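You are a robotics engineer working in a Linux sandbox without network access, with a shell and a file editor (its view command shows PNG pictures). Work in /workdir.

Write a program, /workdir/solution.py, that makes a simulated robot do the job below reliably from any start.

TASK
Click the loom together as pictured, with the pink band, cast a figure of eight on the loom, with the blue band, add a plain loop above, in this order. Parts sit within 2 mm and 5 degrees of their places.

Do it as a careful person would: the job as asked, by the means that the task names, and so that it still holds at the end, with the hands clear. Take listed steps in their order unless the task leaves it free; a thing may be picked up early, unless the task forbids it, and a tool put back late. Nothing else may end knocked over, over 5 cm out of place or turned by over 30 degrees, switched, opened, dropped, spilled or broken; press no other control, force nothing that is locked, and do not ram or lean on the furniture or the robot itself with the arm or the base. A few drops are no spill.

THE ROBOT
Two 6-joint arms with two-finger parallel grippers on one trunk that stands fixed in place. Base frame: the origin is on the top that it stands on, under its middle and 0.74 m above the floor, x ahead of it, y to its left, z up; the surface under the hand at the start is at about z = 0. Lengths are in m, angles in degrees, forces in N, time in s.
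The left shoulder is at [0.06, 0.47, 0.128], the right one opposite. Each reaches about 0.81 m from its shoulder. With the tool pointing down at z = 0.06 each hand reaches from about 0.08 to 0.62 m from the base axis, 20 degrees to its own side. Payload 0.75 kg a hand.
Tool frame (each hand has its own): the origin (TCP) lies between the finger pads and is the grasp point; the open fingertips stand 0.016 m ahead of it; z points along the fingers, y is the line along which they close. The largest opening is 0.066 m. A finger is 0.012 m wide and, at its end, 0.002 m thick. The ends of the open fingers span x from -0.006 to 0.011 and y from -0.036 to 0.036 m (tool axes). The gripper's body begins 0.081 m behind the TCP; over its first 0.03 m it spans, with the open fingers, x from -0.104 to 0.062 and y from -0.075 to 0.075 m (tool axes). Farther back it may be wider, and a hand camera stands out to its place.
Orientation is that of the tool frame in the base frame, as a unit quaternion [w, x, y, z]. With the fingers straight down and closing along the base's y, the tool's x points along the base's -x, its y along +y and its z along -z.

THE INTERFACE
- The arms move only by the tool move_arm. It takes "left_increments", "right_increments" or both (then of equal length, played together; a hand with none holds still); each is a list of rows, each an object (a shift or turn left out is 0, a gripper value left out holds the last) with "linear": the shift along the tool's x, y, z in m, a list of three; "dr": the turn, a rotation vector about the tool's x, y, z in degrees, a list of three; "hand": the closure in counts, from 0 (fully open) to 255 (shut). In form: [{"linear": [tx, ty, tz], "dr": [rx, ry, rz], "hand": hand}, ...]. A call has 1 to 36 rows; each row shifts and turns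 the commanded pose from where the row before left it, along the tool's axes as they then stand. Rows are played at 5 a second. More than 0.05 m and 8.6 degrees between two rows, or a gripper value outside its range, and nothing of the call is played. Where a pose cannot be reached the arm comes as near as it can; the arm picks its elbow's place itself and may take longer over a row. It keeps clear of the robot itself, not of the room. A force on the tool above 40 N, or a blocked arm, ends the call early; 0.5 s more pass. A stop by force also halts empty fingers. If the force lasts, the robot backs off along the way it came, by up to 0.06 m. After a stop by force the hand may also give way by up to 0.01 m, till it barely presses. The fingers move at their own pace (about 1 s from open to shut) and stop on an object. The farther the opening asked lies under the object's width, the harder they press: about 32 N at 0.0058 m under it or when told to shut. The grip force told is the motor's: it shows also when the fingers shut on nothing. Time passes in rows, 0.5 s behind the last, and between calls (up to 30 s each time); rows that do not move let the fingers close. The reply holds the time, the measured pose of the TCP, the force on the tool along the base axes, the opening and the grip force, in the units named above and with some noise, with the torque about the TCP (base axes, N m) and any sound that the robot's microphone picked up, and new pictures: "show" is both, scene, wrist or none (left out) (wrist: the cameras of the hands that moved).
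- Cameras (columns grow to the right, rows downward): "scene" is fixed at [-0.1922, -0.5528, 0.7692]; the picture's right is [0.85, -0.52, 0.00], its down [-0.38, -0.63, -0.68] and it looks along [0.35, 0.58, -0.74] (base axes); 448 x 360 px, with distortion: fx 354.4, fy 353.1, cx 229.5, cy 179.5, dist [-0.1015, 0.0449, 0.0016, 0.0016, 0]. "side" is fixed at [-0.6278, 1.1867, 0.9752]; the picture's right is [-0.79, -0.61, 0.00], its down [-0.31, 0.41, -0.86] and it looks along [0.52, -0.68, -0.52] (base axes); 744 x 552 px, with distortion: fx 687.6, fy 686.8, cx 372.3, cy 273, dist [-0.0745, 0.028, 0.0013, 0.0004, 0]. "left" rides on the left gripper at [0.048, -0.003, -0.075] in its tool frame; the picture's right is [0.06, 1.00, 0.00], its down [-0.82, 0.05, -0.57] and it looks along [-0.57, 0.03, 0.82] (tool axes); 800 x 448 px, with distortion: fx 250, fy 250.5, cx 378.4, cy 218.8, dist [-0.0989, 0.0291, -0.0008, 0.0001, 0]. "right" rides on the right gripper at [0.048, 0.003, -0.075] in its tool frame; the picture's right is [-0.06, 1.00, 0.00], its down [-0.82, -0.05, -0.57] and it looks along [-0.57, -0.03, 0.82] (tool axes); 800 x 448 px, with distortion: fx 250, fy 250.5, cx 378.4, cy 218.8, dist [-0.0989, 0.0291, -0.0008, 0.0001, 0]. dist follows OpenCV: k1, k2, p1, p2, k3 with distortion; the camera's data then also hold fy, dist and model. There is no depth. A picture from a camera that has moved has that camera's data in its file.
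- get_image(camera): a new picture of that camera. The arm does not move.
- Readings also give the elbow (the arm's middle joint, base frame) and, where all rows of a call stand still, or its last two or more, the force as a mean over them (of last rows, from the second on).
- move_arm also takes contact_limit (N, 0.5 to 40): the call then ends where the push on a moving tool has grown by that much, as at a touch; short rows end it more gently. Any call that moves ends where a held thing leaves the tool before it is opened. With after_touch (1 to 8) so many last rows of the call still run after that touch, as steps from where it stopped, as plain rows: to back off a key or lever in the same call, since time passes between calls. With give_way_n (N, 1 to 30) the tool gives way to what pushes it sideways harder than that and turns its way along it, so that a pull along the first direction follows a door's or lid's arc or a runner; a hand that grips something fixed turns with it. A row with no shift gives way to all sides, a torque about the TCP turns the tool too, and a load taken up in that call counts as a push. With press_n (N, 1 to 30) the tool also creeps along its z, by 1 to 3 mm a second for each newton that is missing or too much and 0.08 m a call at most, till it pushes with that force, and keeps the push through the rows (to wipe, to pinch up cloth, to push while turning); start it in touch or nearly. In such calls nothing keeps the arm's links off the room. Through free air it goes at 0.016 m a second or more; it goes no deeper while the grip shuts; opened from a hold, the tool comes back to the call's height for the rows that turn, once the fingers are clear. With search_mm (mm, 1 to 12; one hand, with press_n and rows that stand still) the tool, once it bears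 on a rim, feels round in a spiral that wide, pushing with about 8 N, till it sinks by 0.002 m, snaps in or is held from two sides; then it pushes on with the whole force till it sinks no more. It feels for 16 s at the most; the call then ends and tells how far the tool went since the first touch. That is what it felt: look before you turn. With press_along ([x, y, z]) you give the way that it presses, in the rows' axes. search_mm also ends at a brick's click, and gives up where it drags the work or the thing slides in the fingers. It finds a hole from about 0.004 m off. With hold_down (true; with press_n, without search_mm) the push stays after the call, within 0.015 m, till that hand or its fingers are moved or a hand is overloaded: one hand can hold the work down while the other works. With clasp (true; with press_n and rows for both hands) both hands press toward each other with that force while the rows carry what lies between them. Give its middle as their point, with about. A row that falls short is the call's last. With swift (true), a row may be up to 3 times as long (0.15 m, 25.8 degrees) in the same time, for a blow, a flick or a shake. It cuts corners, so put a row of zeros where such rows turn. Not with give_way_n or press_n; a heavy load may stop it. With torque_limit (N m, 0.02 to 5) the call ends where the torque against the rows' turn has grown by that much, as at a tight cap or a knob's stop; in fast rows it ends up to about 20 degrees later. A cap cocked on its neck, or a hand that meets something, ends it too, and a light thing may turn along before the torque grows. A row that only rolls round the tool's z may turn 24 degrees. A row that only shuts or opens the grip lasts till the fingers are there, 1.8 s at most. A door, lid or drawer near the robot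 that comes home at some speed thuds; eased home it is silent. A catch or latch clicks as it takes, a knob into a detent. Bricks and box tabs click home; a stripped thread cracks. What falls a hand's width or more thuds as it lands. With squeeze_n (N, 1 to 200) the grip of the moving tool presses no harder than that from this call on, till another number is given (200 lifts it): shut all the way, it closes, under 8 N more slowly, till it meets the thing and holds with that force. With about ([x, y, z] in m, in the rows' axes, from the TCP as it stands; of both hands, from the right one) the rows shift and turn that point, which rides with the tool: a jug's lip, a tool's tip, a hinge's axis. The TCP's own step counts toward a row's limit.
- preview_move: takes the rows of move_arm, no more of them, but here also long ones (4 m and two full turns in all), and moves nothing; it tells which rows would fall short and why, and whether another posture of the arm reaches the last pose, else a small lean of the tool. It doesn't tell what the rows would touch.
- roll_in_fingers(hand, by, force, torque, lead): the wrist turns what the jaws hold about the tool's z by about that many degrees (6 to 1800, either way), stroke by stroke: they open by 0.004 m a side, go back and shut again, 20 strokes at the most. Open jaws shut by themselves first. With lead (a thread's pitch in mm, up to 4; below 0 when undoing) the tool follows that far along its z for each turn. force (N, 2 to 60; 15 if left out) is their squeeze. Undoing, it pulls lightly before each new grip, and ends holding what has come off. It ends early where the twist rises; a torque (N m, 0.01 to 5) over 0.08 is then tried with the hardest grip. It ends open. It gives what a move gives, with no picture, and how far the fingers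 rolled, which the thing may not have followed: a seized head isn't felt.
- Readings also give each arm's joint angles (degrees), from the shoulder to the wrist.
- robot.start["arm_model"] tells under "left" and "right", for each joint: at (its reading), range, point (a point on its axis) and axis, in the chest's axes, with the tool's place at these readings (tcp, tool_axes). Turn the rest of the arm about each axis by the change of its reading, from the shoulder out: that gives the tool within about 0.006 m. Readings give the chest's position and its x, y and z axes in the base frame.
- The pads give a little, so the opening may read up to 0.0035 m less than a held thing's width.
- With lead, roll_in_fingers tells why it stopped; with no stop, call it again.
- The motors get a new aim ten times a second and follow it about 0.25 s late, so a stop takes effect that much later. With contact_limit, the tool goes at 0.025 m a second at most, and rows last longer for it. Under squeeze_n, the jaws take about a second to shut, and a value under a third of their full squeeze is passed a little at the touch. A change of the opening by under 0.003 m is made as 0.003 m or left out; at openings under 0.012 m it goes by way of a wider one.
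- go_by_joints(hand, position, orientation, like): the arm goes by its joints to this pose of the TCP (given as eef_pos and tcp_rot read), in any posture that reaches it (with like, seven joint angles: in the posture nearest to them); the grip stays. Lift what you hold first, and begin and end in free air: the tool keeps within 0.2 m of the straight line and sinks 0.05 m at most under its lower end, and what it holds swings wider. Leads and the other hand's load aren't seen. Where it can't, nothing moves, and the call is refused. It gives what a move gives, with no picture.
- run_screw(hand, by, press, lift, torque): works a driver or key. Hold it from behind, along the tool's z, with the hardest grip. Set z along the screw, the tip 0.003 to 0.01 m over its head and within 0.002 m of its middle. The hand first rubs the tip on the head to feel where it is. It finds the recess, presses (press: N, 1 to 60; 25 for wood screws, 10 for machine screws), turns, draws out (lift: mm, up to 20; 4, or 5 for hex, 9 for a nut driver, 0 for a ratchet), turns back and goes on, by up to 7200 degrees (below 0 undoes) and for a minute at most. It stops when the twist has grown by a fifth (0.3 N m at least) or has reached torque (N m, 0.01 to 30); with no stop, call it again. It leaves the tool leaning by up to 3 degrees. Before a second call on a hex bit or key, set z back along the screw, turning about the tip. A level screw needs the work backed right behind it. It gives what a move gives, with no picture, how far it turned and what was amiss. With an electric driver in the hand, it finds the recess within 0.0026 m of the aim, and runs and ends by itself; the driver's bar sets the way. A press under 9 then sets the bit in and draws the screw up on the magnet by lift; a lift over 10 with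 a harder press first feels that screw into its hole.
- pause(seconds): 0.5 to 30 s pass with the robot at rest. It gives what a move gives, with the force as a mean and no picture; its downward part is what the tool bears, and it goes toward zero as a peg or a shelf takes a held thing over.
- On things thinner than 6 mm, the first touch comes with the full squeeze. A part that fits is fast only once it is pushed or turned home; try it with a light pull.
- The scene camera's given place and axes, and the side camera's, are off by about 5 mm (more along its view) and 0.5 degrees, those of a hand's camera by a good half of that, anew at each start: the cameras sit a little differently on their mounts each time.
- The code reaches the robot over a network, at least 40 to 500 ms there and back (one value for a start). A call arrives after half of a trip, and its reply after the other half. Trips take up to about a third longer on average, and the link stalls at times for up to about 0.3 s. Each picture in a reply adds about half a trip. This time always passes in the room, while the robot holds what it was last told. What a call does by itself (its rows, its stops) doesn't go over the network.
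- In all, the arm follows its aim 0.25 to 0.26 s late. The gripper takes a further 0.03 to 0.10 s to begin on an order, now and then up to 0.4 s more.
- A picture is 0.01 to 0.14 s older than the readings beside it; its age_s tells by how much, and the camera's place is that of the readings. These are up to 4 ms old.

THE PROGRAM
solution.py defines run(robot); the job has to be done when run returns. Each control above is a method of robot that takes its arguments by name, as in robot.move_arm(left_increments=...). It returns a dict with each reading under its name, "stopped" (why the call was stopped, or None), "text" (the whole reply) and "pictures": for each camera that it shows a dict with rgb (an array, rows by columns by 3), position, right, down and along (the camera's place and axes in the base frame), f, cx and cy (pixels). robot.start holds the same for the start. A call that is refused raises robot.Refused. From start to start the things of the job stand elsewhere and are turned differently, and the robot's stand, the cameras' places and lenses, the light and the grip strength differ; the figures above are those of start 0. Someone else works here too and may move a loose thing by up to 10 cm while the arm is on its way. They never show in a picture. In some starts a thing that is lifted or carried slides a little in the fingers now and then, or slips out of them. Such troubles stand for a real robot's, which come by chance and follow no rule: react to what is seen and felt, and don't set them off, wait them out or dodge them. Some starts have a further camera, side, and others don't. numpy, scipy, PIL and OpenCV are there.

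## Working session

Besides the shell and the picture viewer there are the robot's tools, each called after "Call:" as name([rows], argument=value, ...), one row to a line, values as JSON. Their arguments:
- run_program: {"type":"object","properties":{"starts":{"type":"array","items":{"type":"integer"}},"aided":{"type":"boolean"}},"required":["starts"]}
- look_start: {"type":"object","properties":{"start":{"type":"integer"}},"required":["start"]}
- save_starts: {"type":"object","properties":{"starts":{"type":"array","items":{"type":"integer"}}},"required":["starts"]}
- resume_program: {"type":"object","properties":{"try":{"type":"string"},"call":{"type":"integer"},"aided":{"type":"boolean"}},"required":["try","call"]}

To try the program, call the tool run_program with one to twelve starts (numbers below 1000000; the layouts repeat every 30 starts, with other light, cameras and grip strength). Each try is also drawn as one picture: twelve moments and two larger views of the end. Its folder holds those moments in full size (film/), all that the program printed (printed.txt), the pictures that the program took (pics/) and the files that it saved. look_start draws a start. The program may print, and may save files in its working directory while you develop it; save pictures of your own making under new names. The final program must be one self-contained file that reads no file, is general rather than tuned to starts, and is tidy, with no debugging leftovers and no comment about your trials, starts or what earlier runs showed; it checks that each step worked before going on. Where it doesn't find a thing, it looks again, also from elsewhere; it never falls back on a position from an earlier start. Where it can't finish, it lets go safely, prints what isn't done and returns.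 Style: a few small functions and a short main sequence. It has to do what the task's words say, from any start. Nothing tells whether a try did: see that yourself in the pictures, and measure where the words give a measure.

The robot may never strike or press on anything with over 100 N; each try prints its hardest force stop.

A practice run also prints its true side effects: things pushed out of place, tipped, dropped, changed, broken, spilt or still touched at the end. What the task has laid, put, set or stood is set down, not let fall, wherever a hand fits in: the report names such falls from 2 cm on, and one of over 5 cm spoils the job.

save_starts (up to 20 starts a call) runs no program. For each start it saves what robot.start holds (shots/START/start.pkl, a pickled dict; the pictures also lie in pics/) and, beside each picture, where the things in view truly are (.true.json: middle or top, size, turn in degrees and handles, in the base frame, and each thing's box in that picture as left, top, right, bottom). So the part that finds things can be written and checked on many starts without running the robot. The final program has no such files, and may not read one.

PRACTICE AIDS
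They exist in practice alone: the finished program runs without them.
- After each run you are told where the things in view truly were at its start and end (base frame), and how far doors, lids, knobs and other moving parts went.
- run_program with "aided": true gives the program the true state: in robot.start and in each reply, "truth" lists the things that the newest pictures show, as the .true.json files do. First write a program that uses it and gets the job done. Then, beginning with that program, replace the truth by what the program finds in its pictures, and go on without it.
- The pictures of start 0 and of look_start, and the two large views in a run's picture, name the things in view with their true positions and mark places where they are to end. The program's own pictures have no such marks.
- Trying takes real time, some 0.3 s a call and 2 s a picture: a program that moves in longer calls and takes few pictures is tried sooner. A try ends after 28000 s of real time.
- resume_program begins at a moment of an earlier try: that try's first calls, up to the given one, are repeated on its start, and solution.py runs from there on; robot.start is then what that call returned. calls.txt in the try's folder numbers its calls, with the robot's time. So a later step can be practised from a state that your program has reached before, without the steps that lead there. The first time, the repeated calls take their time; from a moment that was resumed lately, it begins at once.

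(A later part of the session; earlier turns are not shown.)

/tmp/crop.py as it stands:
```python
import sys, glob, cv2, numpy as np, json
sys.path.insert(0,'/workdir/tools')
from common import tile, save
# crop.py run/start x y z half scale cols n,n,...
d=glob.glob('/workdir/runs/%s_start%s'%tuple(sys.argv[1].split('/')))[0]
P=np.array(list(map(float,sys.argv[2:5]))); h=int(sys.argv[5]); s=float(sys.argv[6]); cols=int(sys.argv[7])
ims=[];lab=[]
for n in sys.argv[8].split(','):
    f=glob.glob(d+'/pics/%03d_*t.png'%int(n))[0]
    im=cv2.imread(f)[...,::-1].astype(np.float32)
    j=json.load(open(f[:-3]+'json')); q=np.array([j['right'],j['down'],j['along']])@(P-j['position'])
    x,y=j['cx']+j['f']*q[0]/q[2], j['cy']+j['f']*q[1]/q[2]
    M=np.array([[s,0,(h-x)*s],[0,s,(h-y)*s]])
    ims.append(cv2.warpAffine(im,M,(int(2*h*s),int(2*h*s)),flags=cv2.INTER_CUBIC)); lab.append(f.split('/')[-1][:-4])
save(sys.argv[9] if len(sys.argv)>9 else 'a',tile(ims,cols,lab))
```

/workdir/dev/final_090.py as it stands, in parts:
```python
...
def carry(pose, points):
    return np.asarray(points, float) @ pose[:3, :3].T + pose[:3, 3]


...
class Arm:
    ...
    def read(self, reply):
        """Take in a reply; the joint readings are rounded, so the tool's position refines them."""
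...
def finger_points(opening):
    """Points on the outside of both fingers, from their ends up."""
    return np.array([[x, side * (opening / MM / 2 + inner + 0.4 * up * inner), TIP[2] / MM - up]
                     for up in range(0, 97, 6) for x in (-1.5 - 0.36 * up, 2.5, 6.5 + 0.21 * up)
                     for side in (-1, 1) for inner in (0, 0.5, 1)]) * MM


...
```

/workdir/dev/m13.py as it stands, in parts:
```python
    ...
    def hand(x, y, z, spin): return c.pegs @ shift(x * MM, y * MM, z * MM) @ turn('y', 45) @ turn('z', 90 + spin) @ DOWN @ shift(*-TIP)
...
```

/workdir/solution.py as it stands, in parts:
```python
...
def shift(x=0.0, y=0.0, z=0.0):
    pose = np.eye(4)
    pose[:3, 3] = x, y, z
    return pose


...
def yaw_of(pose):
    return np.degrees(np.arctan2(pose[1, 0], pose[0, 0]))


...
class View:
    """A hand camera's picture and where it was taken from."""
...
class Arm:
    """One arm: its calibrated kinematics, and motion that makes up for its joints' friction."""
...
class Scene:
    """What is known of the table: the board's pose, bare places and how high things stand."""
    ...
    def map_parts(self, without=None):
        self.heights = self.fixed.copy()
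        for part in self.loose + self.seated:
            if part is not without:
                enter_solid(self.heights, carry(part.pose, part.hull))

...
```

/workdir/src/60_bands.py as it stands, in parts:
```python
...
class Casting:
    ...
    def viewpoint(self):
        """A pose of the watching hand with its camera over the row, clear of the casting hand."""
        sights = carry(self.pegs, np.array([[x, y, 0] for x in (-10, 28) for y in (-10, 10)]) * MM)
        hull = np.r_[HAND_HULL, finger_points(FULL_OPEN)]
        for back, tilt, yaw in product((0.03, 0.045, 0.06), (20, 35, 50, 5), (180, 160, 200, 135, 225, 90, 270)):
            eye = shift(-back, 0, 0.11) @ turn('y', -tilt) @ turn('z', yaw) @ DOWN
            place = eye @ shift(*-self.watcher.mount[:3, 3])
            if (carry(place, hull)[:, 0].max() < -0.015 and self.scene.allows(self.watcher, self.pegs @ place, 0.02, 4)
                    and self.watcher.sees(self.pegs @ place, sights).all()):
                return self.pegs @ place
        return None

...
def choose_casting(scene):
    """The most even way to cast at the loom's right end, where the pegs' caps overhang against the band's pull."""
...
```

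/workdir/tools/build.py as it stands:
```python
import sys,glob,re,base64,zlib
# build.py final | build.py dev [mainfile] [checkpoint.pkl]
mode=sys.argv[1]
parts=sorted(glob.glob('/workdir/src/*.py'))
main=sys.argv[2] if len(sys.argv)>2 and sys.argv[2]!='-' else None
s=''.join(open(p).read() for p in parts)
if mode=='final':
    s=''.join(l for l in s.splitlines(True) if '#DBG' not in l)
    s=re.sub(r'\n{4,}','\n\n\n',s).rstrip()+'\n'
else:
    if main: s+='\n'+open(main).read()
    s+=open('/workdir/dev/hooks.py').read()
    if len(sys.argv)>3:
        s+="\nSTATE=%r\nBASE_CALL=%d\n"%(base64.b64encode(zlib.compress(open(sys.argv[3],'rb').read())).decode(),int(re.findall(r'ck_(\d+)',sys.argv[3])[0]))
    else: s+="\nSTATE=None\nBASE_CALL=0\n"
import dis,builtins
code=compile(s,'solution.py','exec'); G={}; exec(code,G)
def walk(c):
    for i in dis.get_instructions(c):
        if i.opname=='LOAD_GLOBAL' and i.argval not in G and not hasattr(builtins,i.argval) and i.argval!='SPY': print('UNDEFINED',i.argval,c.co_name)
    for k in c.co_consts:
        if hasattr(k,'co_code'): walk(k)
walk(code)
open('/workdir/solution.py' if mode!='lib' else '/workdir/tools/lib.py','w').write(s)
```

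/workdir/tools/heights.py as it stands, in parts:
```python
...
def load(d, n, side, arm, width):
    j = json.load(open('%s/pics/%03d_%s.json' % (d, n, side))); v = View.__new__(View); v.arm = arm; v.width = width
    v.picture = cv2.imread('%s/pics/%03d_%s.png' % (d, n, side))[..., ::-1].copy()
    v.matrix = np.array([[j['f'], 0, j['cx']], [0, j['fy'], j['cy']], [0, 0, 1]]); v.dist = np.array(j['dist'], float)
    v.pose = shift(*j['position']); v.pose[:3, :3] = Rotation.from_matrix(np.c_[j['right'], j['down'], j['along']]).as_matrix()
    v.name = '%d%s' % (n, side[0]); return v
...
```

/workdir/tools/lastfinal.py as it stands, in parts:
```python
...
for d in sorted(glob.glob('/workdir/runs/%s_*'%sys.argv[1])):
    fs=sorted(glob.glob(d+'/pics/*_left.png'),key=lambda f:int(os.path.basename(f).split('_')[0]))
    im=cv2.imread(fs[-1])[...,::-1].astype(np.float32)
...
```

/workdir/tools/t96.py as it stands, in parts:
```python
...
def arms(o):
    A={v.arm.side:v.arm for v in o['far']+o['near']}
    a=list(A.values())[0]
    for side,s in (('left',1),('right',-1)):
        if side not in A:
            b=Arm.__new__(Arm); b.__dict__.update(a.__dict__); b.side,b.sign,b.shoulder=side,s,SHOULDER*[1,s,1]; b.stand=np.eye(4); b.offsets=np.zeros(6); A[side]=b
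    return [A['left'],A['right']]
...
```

Call:
resume_program(try="090_start188", call=982)

```text
start 188: the program ran to its end; ended at 1211 s after 21 calls; force stops 0; side effects: peg bar is still touched; picture: runs/094_start188/film.png
truly, at the start (base frame, m): cross piece middle [0.295, -0.263, 0.005], turned 96.0 degrees; cross piece middle [0.096, -0.175, 0.005], turned -55.0 degrees; cross piece middle [0.301, -0.432, 0.005], turned -24.0 degrees; cross piece middle [0.358, -0.135, 0.005], turned 123.0 degrees; peg bar middle [0.104, 0.066, 0.004], turned -8.0 degrees; peg bar middle [0.218, 0.181, 0.004], turned 32.0 degrees; peg bar middle [0.075, 0.219, 0.004], turned 1.0 degrees; peg bar middle [0.243, 0.077, 0.004], turned -179.0 degrees; loom board middle [0.185, -0.13, 0.009], turned -90.0 degrees; cast-on chart middle [0.449, -0.35, 0.089], turned -90.0 degrees
truly, at the end (base frame, m): cross piece middle [0.185, -0.16, 0.019], turned 90.0 degrees; cross piece middle [0.185, -0.1, 0.019], turned -90.0 degrees; cross piece middle [0.185, -0.04, 0.019], turned -90.0 degrees; cross piece middle [0.185, -0.22, 0.019], turned -90.0 degrees; peg bar middle [0.168, -0.19, 0.026], turned -90.0 degrees; peg bar middle [0.168, -0.07, 0.026], turned -90.0 degrees; peg bar middle [0.202, -0.19, 0.026], turned -90.0 degrees; peg bar middle [0.202, -0.07, 0.026], turned -90.0 degrees; pink band middle [0.202, -0.231, 0.026]; loom board middle [0.185, -0.13, 0.009], turned -90.0 degrees; blue band middle [0.201, -0.23, 0.031]; cast-on chart middle [0.449, -0.35, 0.089], turned -90.0 degrees; leaflet middle [0.504, 0.035, 0.133], turned -88.0 degrees
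1191.7 [ 24.7   -5.41 145.71  56.2   54.21 -36.3 ] [-0.26  0.62 -0.74] [ 2.63  3.67 -2.79] 0.0019
(30.2, -1.0, 2.5, 0) first [30.  -1.4  2.6] at [30.  -1.4  2.6] [ 2.9  3.7 -3.5] 1
(30.2, -1.0, -1, 0) first [30.2 -1.5 -2.3] at [30.7 -1.5 -1.4] [ 2.   2.2 -0.3] 4
(30.2, -1.0, -3, 0) first [30.7 -2.1 -3.5] at [30.3 -1.2 -3. ] [1.4 2.8 0.4] 3
(30.2, 1.6999999999999997, -3.5, 0) first [30.7  1.1 -4.1] at [30.7  1.2 -3.9] [ 0.1  1.4 -1.1] 2
(30.2, -2.9, -5, 0) first [29.7 -1.5 -4.2] at [29.6 -3.2 -4.9] [2.6 2.2 0.6] 2
(30.2, -0.6, -6, 0) first [29.9 -0.8 -6.2] at [29.9 -0.8 -6.2] [-2.2  0.7  1.2] 1
(37, 0, -6, 0) first [38.3 -0.2 -6. ] at [37.3 -0.5 -6.3] [-0.8  0.   0.3] 2
(40, 0, 20, 0) first [40.6 -1.1 19.2] at [40.6 -1.1 19.2] [-0.4  1.7 -3.3] 1
cpu 0 calls 21 t 1211
```

```bash
cd /workdir; python tools/build.py final; diff dev/final_090.py solution.py; A=$(ls runs/094_start188/pics | grep left.png | sort -n | sed 's/_left.png//' | paste -sd,); python /tmp/crop.py 094/188 0.202 -0.235 0.037 50 2.8 5 $A a
```

```text
1781c1781
<         Tells whether they got down.
---
>         Tells whether they got down; if they touch the peg, they back away from it, so as not to pry at its cap.
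1785c1785,1786
<             if self.arm.force[2] > 2 * TOUCH:
---
>             if self.arm.force[2] > TOUCH:
>                 self.steer([(x + 3, y, z + 1.5, roll)], 2.0)
1790,1791c1791,1795
<         """Centre the stretched band and lower it over the outer peg; tells whether it went round both."""
<         x, bias = 27.0, 0.0
---
>         """Centre the stretched band and lower it over the outer peg; tells whether it went round both.
> 
>         A hand that comes aslant keeps farther out, for its corner; so it does with a plain loop, which is wide there.
>         """
>         x, bias = 27 + 4 * abs(self.lean[0, 1]) + 1.5 * (not band.crossed), 0.0
1840c1844
<             self.steer([(28, 0, 4, after), (24, 0, 30, after)], 2.0)
---
>             self.steer([(30, 0, 4, after), (24, 0, 30, after)], 2.0)
```

View /workdir/v/a.png

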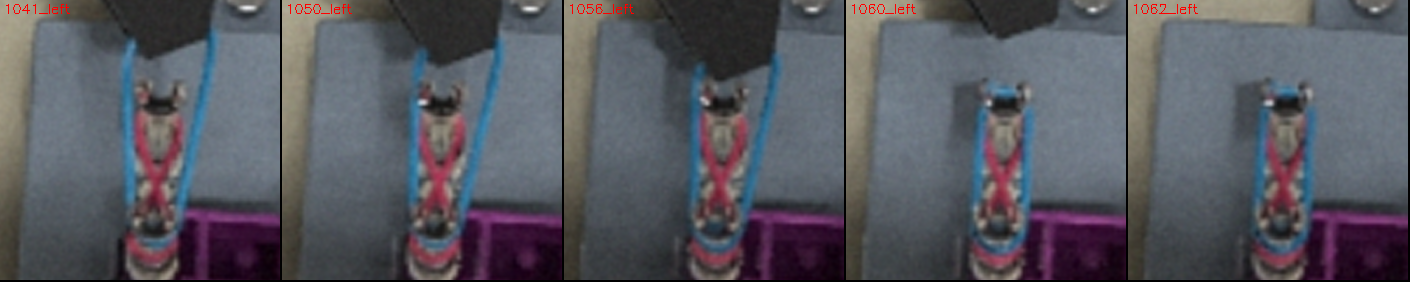

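```bash
cd /workdir && grep -n "def allows" -A22 src/40_scene.py; grep -n "def map_parts" -A16 src/40_scene.py; grep -n "def travel" -A40 src/40_scene.py | grep -v DBG; python - <<'E'
import glob,json,numpy as np,os,pickle,importlib.util
sp=importlib.util.spec_from_file_location('f','dev/final_090.py'); f=importlib.util.module_from_spec(sp); sp.loader.exec_module(f)
M=np.eye(4); M[:3,3]=[0.048,-0.003,-0.075]; M[:3,:3]=np.array([[0.06,1,0],[-0.82,0.05,-0.57],[-0.57,0.03,0.82]]).T
for d in sorted(glob.glob('runs/089_*')+glob.glob('runs/090_*')):
    fs=sorted(glob.glob(d+'/pics/*_left.json'),key=lambda x:int(os.path.basename(x).split('_')[0]))
    j=json.load(open(fs[-1])); C=np.eye(4); C[:3,3]=j['position']; C[:3,:3]=np.array([j['right'],j['down'],j['along']]).T
    T=C@np.linalg.inv(M); P=f.carry(T,f.finger_points(0.066)[:18])
    print(d[5:],C[:3,3].round(3),np.round(j['along'],2),'tips',P[P[:,2].argmin()].round(3))
E
```

```text
170:    def allows(self, arm, pose, room=0.012, margin=3.0):
171-        """Whether the hand can take a pose, unless things went wrong there twice."""
172-        failures = sum(norm((pose - place)[:3] * [0.1, 0.1, 0.1, 1]) < 0.05
173-                       for hand, place in self.failed if hand is arm)
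174-        return failures < 2 and arm.reaches(pose, margin) and self.clearance(arm, arm.solve(pose)) > room
175-
176-    def permits(self, arm, poses):
177-        """Whether the robot's own guard lets the tool take these poses, one after the other."""
178-        approach = [upright_at(HUB, arm), arm.lifted(poses[0], 0.13 - poses[0][2, 3])]
179-        stops = [arm.solve(pose) for pose in approach + poses]
180-        return arm.may_go(stops, from_first=True) or self.make_way(arm) and arm.may_go(stops, from_first=True)
181-
182-    def viewpoint(self, arm, eyes, sights):
183-        """A pose of the tool with its camera at one of these places, from which it sees all these points."""
184-        def will_do(pose):
185-            return (arm.sees(pose, sights).all() and self.allows(arm, pose, 0.035, 4)
186-                    and self.clearance(arm, arm.solve(pose), finger_points(FULL_OPEN)) > 0.025)
187-
188-        def candidates():
189-            for eye, tilt in product(eyes, (0, 20, -20, 40)):
190-                poses = [flat(*eye[:2], yaw, eye[2]) @ turn('y', tilt) @ DOWN @ shift(*-arm.mount[:3, 3])
191-                         for yaw in range(0, 360, 20)]
192-                yield from sorted(filter(will_do, poses), key=lambda pose: norm(arm.solve(pose) - arm.joints))[:1]
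148:    def map_parts(self, without=None):
149-        self.heights = self.fixed.copy()
150-        for part in self.loose + self.seated:
151-            if part is not without:
152-                enter_solid(self.heights, carry(part.pose, part.hull))
153-
154-    def parts(self, kind):
155-        return [part for part in self.loose + self.seated if isinstance(part, kind)]
156-
157-    def near_board(self, points):
158-        """Whether a part with its middle at these points could lie on the board, or lean on it."""
159-        return (abs(carry(inv(self.board), points)[..., :2]) < BOARD_HALF + 0.04).all(-1)
160-
161-    def height_at(self, points):
162-        return on_map(self.heights, points)
163-
164-    def clearance(self, arm, joints, hull=HAND_HULL, heights=None):
77:    def travel(self, arm, goal, **options):
78-        """Take the hand through free air by the lowest way that clears everything, taking new aim near its end."""
79-        if not arm.reaches(goal, -1):
80-            raise Trouble('a place is out of reach')
81-        last = arm.solve(goal)
82-        hub = np.r_[arm.solve(upright_at(HUB, arm))[:5], (arm.joints[5] + last[5]) / 2]
83-        routes, drawn_in = [[last]], [np.r_[joints[0], hub[1:5], joints[5]] for joints in (arm.joints, last)]
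84-        for middle, height in product(([], [hub], drawn_in), (0.055, 0.07, 0.085, 0.105, 0.13, 0.18)):
85-            up, down = (arm.solve(arm.lifted(pose, height - pose[2, 3])) for pose in (arm.pose, goal))
86-            routes.append([up, *middle, down, last])
87-        hull = np.r_[HAND_HULL, finger_points(arm.width), finger_points(options.get('opening', 0)), arm.load]
88-        heights = ndimage.maximum_filter(self.heights, 15)
89-
90-        def cost(route):
91-            way = way_through([arm.joints, *route])
92-            beside, above = (np.array([self.clearance(arm, joints, hull, tops) for joints in way]) / MM
93-                             for tops in (heights, self.heights))
94-            risk = (np.clip(20 - beside, 0, 30) ** 2 + 10 * np.clip(-above, 0, 30) ** 2).sum()
95-            return risk + len(way) + 0.5 * max(arm.pose_at(joints)[2, 3] for joints in way) / MM
96-
97-        routes.sort(key=cost)
98-        way = way_through([arm.joints, *next(filter(arm.may_go, routes), routes[0])])
100-        if len(way) > 7:
101-            arm.follow(way_through([arm.joints, *way[:-4]]), **options)
102-            way, options = way_through([arm.joints, *way[-4:]]), {}
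103-        arm.follow(way, **options)
105-        if norm((arm.pose - goal)[:3, 3]) > 0.025:
106-            raise Trouble('the %s arm did not get where it should' % arm.side)
107-
108-    def park(self, arm):
109-        """Take an arm out of the way; tells whether it had to move."""
110-        arm.tweak = np.eye(4)
111-        away = norm((arm.pose - upright_at(PARK, arm))[:3, 3]) > 0.03
112-        if away:
113-            self.travel(arm, upright_at(PARK, arm))
114-        return away
115-
116-    def make_way(self, arm):
117-        return self.park(self.arms[arm.sign > 0])
089_start170 [0.248 0.022 0.142] [-0.    0.04 -1.  ] tips [0.213 0.018 0.038]
089_start171 [0.308 0.03  0.148] [-0.04 -0.01 -1.  ] tips [0.338 0.019 0.046]
089_start172 [ 0.251 -0.075  0.146] [-0.05  0.   -1.  ] tips [ 0.281 -0.085  0.043]
089_start173 [ 0.254 -0.119  0.143] [-0.05 -0.02 -1.  ] tips [ 0.284 -0.132  0.04 ]
089_start174 [ 0.208 -0.124  0.15 ] [-0.04  0.01 -1.  ] tips [ 0.237 -0.133  0.047]
089_start175 [ 0.232 -0.03   0.144] [ 0.03  0.02 -1.  ] tips [ 0.201 -0.037  0.039]
089_start176 [0.296 0.018 0.137] [-0.04  0.05 -1.  ] tips [0.326 0.013 0.034]
089_start177 [ 0.261 -0.018  0.142] [-0.09  0.02 -1.  ] tips [ 0.285 -0.026  0.038]
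089_start178 [ 0.263 -0.018  0.15 ] [-0.11 -0.02 -0.99] tips [ 0.286 -0.028  0.045]
089_start179 [ 0.249 -0.022  0.139] [-0.01  0.   -1.  ] tips [ 0.214 -0.032  0.036]
090_start180 [ 0.211 -0.071  0.146] [-0.08 -0.03 -1.  ] tips [ 0.237 -0.083  0.042]
090_start181 [ 0.238 -0.18   0.146] [-0.03 -0.05 -1.  ] tips [ 0.201 -0.197  0.044]
090_start182 [ 0.259 -0.019  0.148] [-0.07 -0.   -1.  ] tips [ 0.286 -0.029  0.045]
090_start183 [ 0.297 -0.176  0.134] [-0.03  0.03 -1.  ] tips [ 0.261 -0.183  0.031]
090_start184 [ 0.254 -0.025  0.137] [-0.03  0.   -1.  ] tips [ 0.217 -0.035  0.034]
090_start185 [ 0.297 -0.024  0.144] [-0.01 -0.01 -1.  ] tips [ 0.262 -0.035  0.041]
090_start186 [ 0.252 -0.027  0.138] [-0.06  0.   -1.  ] tips [ 0.28  -0.037  0.035]
090_start187 [ 0.295 -0.129  0.14 ] [ 0.01  0.03 -1.  ] tips [ 0.262 -0.135  0.036]
090_start188 [ 0.199 -0.173  0.14 ] [-0.02 -0.02 -1.  ] tips [ 0.162 -0.185  0.037]
090_start189 [0.297 0.026 0.138] [-0.02  0.03 -1.  ] tips [0.261 0.018 0.035]
```

View /workdir/runs/094_start188/film.png

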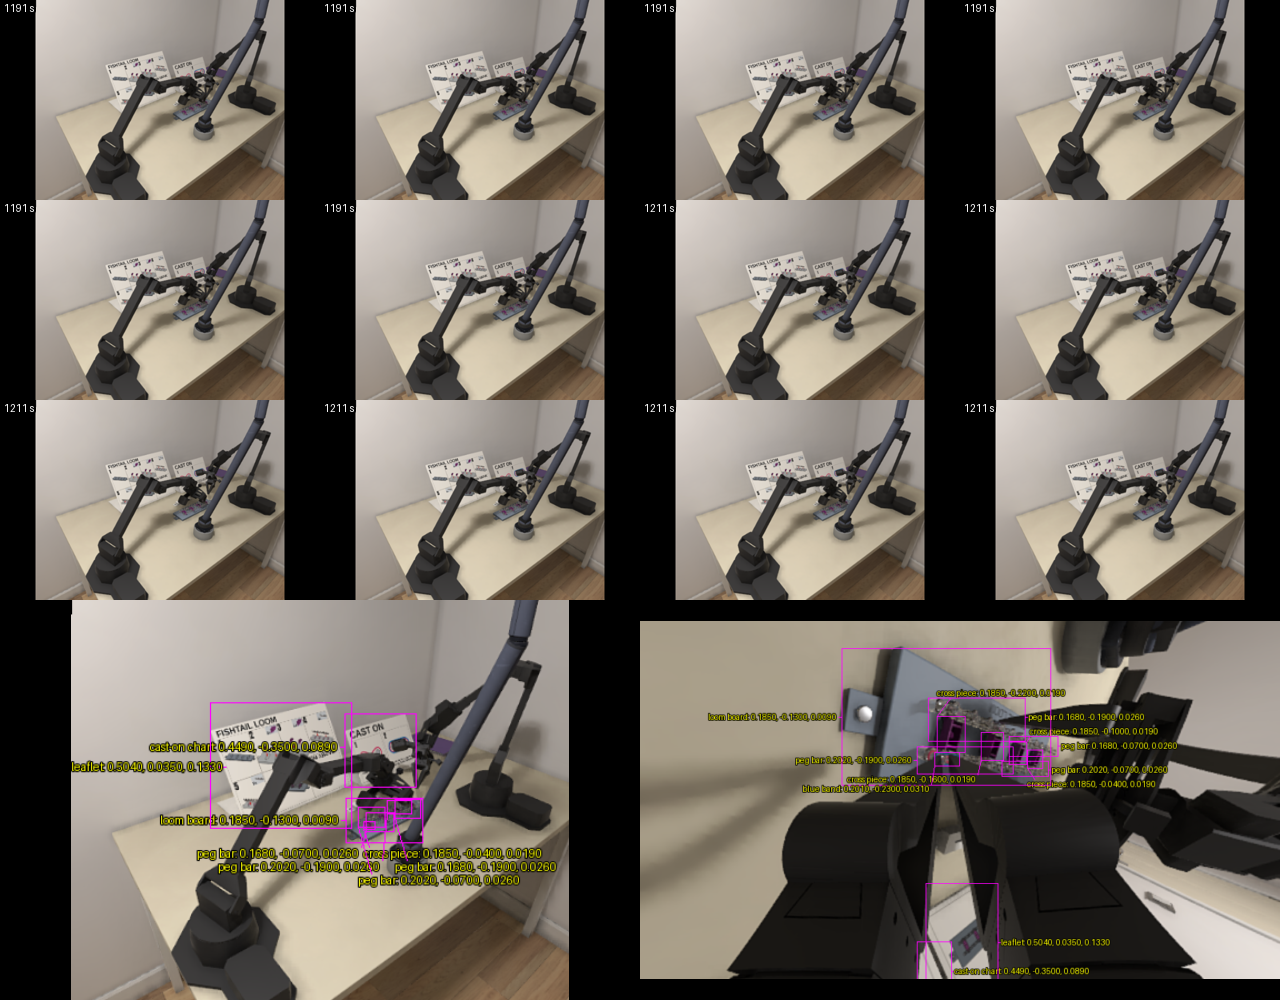

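```bash
cd /workdir && python - <<'E'
import glob,re,pickle,numpy as np,importlib.util
sp=importlib.util.spec_from_file_location('f','dev/final_090.py'); f=importlib.util.module_from_spec(sp); sp.loader.exec_module(f)
for d in sorted(glob.glob('runs/08[5-8]_start*')):
    L=open(d+'/dbg.txt').read()
    names=re.findall(r'hooked (l\d+) (pink|blue)',L)
    if not names: continue
    V={v['name']:v for v in pickle.load(open(d+'/log.pkl','rb'))['views']}
    out=[]
    for band in ('pink','blue'):
        n=[a for a,b in names if b==band][-1]; v=V[n]
        T=v['pose']@np.linalg.inv(v['arm']['mount']); P=f.carry(T,f.finger_points(0.066)[:18])
        m=re.findall(r'hooked %s %s band \S+ (\S+) \[(.*?)\]'%(n,band),L,re.S)[-1]; w=np.array(m[1].split(),float)
        out.append('%s cam %.0f tip %.1f behind %s w %.1f'%(band,v['pose'][2,3]*1e3-36.6,P[:,2].min()*1e3-36.6,m[0],w[w>0].min() if band=='pink' else np.sort(w)[1]))
    print(d[5:],' | '.join(out))
E
```

```text
085_start150 pink cam 101 tip -1.2 behind 0.96 w 2.0 | blue cam 102 tip -0.2 behind 0.66 w 8.8
085_start151 pink cam 103 tip -2.9 behind 0.99 w 2.2 | blue cam 102 tip -3.5 behind 0.59 w 9.0
085_start152 pink cam 104 tip 2.8 behind 0.85 w 2.2 | blue cam 103 tip 1.4 behind 0.56 w 9.0
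085_start153 pink cam 99 tip -1.8 behind 0.99 w 2.2 | blue cam 100 tip -1.2 behind 0.72 w 8.8
085_start154 pink cam 103 tip -0.4 behind 0.88 w 2.2 | blue cam 103 tip -1.1 behind 0.62 w 8.8
085_start155 pink cam 104 tip 0.4 behind 0.89 w 2.0 | blue cam 103 tip -1.2 behind 0.41 w 8.8
085_start156 pink cam 103 tip 6.2 behind 0.93 w 2.2 | blue cam 103 tip 6.1 behind 0.23 w 8.8
085_start157 pink cam 100 tip -3.5 behind 0.97 w 2.0 | blue cam 99 tip -4.2 behind 0.54 w 8.8
085_start158 pink cam 102 tip -0.0 behind 0.85 w 2.0 | blue cam 101 tip -1.2 behind 0.55 w 8.6
085_start159 pink cam 103 tip -1.2 behind 0.89 w 2.0 | blue cam 101 tip -2.5 behind 0.5 w 9.0
086_start160 pink cam 103 tip 2.9 behind 0.97 w 2.0 | blue cam 103 tip 3.2 behind 0.79 w 8.8
086_start161 pink cam 101 tip -2.5 behind 0.94 w 2.2 | blue cam 99 tip -4.5 behind 0.36 w 8.8
086_start162 pink cam 99 tip -7.9 behind 0.99 w 2.2 | blue cam 103 tip -3.7 behind 0.91 w 9.0
086_start163 pink cam 101 tip -7.5 behind 0.99 w 2.4 | blue cam 106 tip -3.1 behind 0.55 w 8.8
086_start164 pink cam 98 tip -4.0 behind 0.96 w 2.2 | blue cam 104 tip 1.7 behind 0.61 w 8.6
086_start165 pink cam 104 tip -0.6 behind 0.86 w 2.4 | blue cam 104 tip -1.0 behind 0.25 w 8.6
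086_start166 pink cam 101 tip 2.1 behind 0.82 w 2.2 | blue cam 102 tip 3.0 behind 0.27 w 8.8
086_start167 pink cam 102 tip 6.2 behind 0.77 w 2.0 | blue cam 103 tip 7.6 behind 0.03 w 9.0
086_start168 pink cam 108 tip 11.9 behind 0.86 w 2.0 | blue cam 105 tip 8.4 behind 0.34 w 9.0
086_start169 pink cam 103 tip 2.6 behind 0.97 w 2.0 | blue cam 103 tip 2.2 behind 0.84 w 8.6
087_start161 pink cam 104 tip 1.1 behind 0.79 w 2.0 | blue cam 104 tip 1.0 behind 0.26 w 9.0
087_start165 pink cam 102 tip -2.9 behind 0.96 w 2.4 | blue cam 104 tip -0.7 behind 0.24 w 8.4
088_start167 pink cam 108 tip 12.1 behind 0.68 w 2.0 | blue cam 105 tip 9.6 behind 0.0 w 8.6
088_start193 pink cam 103 tip -0.0 behind 0.93 w 2.4 | blue cam 102 tip -0.9 behind 0.39 w 8.6
088_start197 pink cam 100 tip 1.3 behind 0.96 w 2.0 | blue cam 102 tip 2.8 behind 0.24 w 8.6
```

```bash
cd /workdir && python - <<'E'
p='src/60_bands.py'; s=open(p).read()
def rep(a,b):
    global s
    assert s.count(a)==1,a
    s=s.replace(a,b)
rep("product((0.03, 0.045, 0.06), (20, 35, 50, 5)","product((0.033, 0.048, 0.063), (20, 35, 50, 5)")
rep("eye = shift(-back, 0, 0.11) @","eye = shift(-back, 0, 0.122) @")
rep("with its camera over the row, clear of the casting hand.","with its camera over the row, clear of the pegs and the casting hand.")
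open(p,'w').write(s)
E
python tools/build.py final; awk 'length>120' solution.py; cat > /tmp/vp.py <<'E'
import glob,re,pickle,json,cv2,numpy as np,importlib.util
def load(n,p):
    sp=importlib.util.spec_from_file_location(n,p); f=importlib.util.module_from_spec(sp); sp.loader.exec_module(f); return f
F=[load('o','dev/final_090.py'),load('n','solution.py')]
def scene(f,d,ck):
    st=pickle.load(open(ck,'rb')); r=st['rest']; r['fixed']=r['heights']=np.float64(r['fixed'])
    for k in ('loose','seated'):
        L=[]
        for n,x in r[k]:
            p=getattr(f,n).__new__(getattr(f,n)); p.__dict__.update(x); L.append(p)
        r[k]=L
    sc=f.Scene.__new__(f.Scene); sc.__dict__.update(r); sc.arms=[]; sc.failed=[]
    for x in st['arms']:
        a=f.Arm.__new__(f.Arm); a.__dict__.update(x)
        j=json.load(open(d+'/pics/000_%s.json'%a.side)); j['rgb']=cv2.imread(d+'/pics/000_%s.png'%a.side)[...,::-1]
        a.open_view=f.View(a,j); a.open_view.width=f.FULL_OPEN; sc.arms.append(a)
    sc.map_parts(); sc.permits=lambda *a:True
    return sc
for d in sorted(glob.glob('runs/08[5-8]_start*')):
    m=re.findall(r'ck before the pink figure of eight (\d+)',open(d+'/dbg.txt').read())
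    if not m: continue
    out=[]
    for f in F:
        sc=scene(f,d,d+'/ck_%s.pkl'%m[0]); c=f.choose_casting(sc); v=c.viewpoint(); l=np.linalg.inv(c.pegs)@v
        P=f.carry(l,f.finger_points(0.066))
        out.append('h%.0f s%d cam %s tilt %.0f yaw %.0f tip %.0f'%(np.degrees(np.arcsin(-c.lean[0,1])),c.spin,((l@c.watcher.mount)[[0,2],3]*1e3).round(),np.degrees(np.arccos(-l[2,2])),f.yaw_of(l),P[:,2].min()*1e3))
    print(d[5:],sc.board[:2,3].round(2),' | '.join(out))
E
python /tmp/vp.py
```

```text
085_start150 [ 0.18 -0.03] h-0 s15 cam [-45. 110.] tilt 35 yaw -0 tip 8 | h-0 s15 cam [-33. 122.] tilt 35 yaw -0 tip 20
085_start151 [ 0.23 -0.13] h-0 s0 cam [-45. 110.] tilt 35 yaw -0 tip 5 | h-0 s0 cam [-33. 122.] tilt 35 yaw -0 tip 17
085_start152 [0.24 0.02] h-0 s15 cam [-45. 110.] tilt 35 yaw -0 tip 9 | h-0 s15 cam [-48. 122.] tilt 35 yaw -0 tip 21
085_start153 [ 0.29 -0.13] h-0 s0 cam [-45. 110.] tilt 35 yaw -0 tip 9 | h-0 s0 cam [-48. 122.] tilt 35 yaw -0 tip 21
085_start154 [0.23 0.02] h-0 s15 cam [-45. 110.] tilt 35 yaw -0 tip 7 | h-0 s15 cam [-33. 122.] tilt 35 yaw -0 tip 19
085_start155 [0.28 0.02] h-0 s15 cam [-45. 110.] tilt 35 yaw -0 tip 6 | h-0 s15 cam [-48. 122.] tilt 35 yaw -0 tip 18
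085_start156 [0.24 0.02] h-0 s15 cam [-45. 110.] tilt 35 yaw -0 tip 13 | h-0 s15 cam [-33. 122.] tilt 35 yaw -0 tip 25
085_start157 [ 0.28 -0.08] h-0 s0 cam [-45. 110.] tilt 35 yaw -0 tip 7 | h-0 s0 cam [-33. 122.] tilt 35 yaw -0 tip 19
085_start158 [ 0.18 -0.13] h-0 s0 cam [-45. 110.] tilt 35 yaw -0 tip 8 | h-0 s0 cam [-33. 122.] tilt 35 yaw -0 tip 20
085_start159 [0.28 0.07] h-0 s30 cam [-45. 110.] tilt 35 yaw -0 tip 6 | h-0 s30 cam [-33. 122.] tilt 35 yaw -0 tip 18
086_start160 [0.29 0.07] h-0 s15 cam [-45. 110.] tilt 35 yaw -0 tip 11 | h-0 s15 cam [-48. 122.] tilt 35 yaw -0 tip 23
086_start161 [ 0.18 -0.03] h-0 s15 cam [-30. 110.] tilt 35 yaw -0 tip 7 | h-0 s15 cam [-33. 122.] tilt 35 yaw -0 tip 19
086_start162 [ 0.28 -0.03] h-0 s15 cam [-45. 110.] tilt 35 yaw -0 tip 3 | h-0 s15 cam [-33. 122.] tilt 35 yaw -0 tip 15
086_start163 [0.28 0.02] h-0 s15 cam [-45. 110.] tilt 35 yaw -0 tip 2 | h-0 s15 cam [-33. 122.] tilt 35 yaw -0 tip 14
086_start164 [ 0.24 -0.08] h-0 s0 cam [-45. 110.] tilt 35 yaw -0 tip 8 | h-0 s0 cam [-33. 122.] tilt 35 yaw -0 tip 20
086_start165 [0.19 0.02] h-0 s15 cam [-45. 110.] tilt 35 yaw -0 tip 5 | h-0 s15 cam [-33. 122.] tilt 35 yaw -0 tip 17
086_start166 [ 0.28 -0.03] h-0 s0 cam [-45. 110.] tilt 35 yaw -0 tip 11 | h-0 s0 cam [-33. 122.] tilt 35 yaw -0 tip 23
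086_start167 [ 0.14 -0.08] h-0 s15 cam [-45. 110.] tilt 35 yaw -0 tip 15 | h-0 s15 cam [-48. 122.] tilt 35 yaw -0 tip 27
086_start168 [ 0.24 -0.08] h-0 s0 cam [-45. 110.] tilt 35 yaw -0 tip 14 | h-0 s0 cam [-48. 122.] tilt 35 yaw -0 tip 26
086_start169 [0.24 0.02] h-0 s15 cam [-45. 110.] tilt 35 yaw -0 tip 10 | h-0 s15 cam [-33. 122.] tilt 35 yaw -0 tip 22
087_start161 [ 0.18 -0.03] h-0 s15 cam [-30. 110.] tilt 35 yaw -0 tip 7 | h-0 s15 cam [-33. 122.] tilt 35 yaw -0 tip 19
087_start165 [0.19 0.02] h-0 s15 cam [-45. 110.] tilt 35 yaw -0 tip 5 | h-0 s15 cam [-33. 122.] tilt 35 yaw -0 tip 17
088_start167 [ 0.14 -0.08] h-0 s15 cam [-45. 110.] tilt 35 yaw -0 tip 15 | h-0 s15 cam [-48. 122.] tilt 35 yaw -0 tip 27
088_start193 [0.29 0.02] h-0 s15 cam [-45. 110.] tilt 35 yaw -0 tip 8 | h-0 s15 cam [-33. 122.] tilt 35 yaw -0 tip 20
088_start197 [ 0.14 -0.08] h-0 s15 cam [-45. 110.] tilt 35 yaw -0 tip 11 | h-0 s15 cam [-33. 122.] tilt 35 yaw -0 tip 23
```

```bash
cd /workdir && sed -i 's/product((0.033, 0.048, 0.063), (20, 35, 50, 5)/product((0.05, 0.065, 0.035), (20, 35, 50, 5)/' src/60_bands.py && python tools/build.py final && python /tmp/vp.py | sed 's/.*| //' | sort | cut -d' ' -f3-9 | sort | uniq -c; awk 'length>120' solution.py; grep -c -i "dbg\|say(" solution.py; cp solution.py dev/final_095.py; cp -r src src_bak18; diff dev/final_090.py solution.py | grep '^>'
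```

```text
     25 cam [-50. 122.] tilt 35 yaw -0
0
>         """A pose of the watching hand with its camera over the row, clear of the pegs and the casting hand."""
>         for back, tilt, yaw in product((0.05, 0.065, 0.035), (20, 35, 50, 5), (180, 160, 200, 135, 225, 90, 270)):
>             eye = shift(-back, 0, 0.122) @ turn('y', -tilt) @ turn('z', yaw) @ DOWN
>         Tells whether they got down; if they touch the peg, they back away from it, so as not to pry at its cap.
>             if self.arm.force[2] > TOUCH:
>                 self.steer([(x + 3, y, z + 1.5, roll)], 2.0)
>         """Centre the stretched band and lower it over the outer peg; tells whether it went round both.
> 
>         A hand that comes aslant keeps farther out, for its corner; so it does with a plain loop, which is wide there.
>         """
>         x, bias = 27 + 4 * abs(self.lean[0, 1]) + 1.5 * (not band.crossed), 0.0
>             self.steer([(30, 0, 4, after), (24, 0, 30, after)], 2.0)
```

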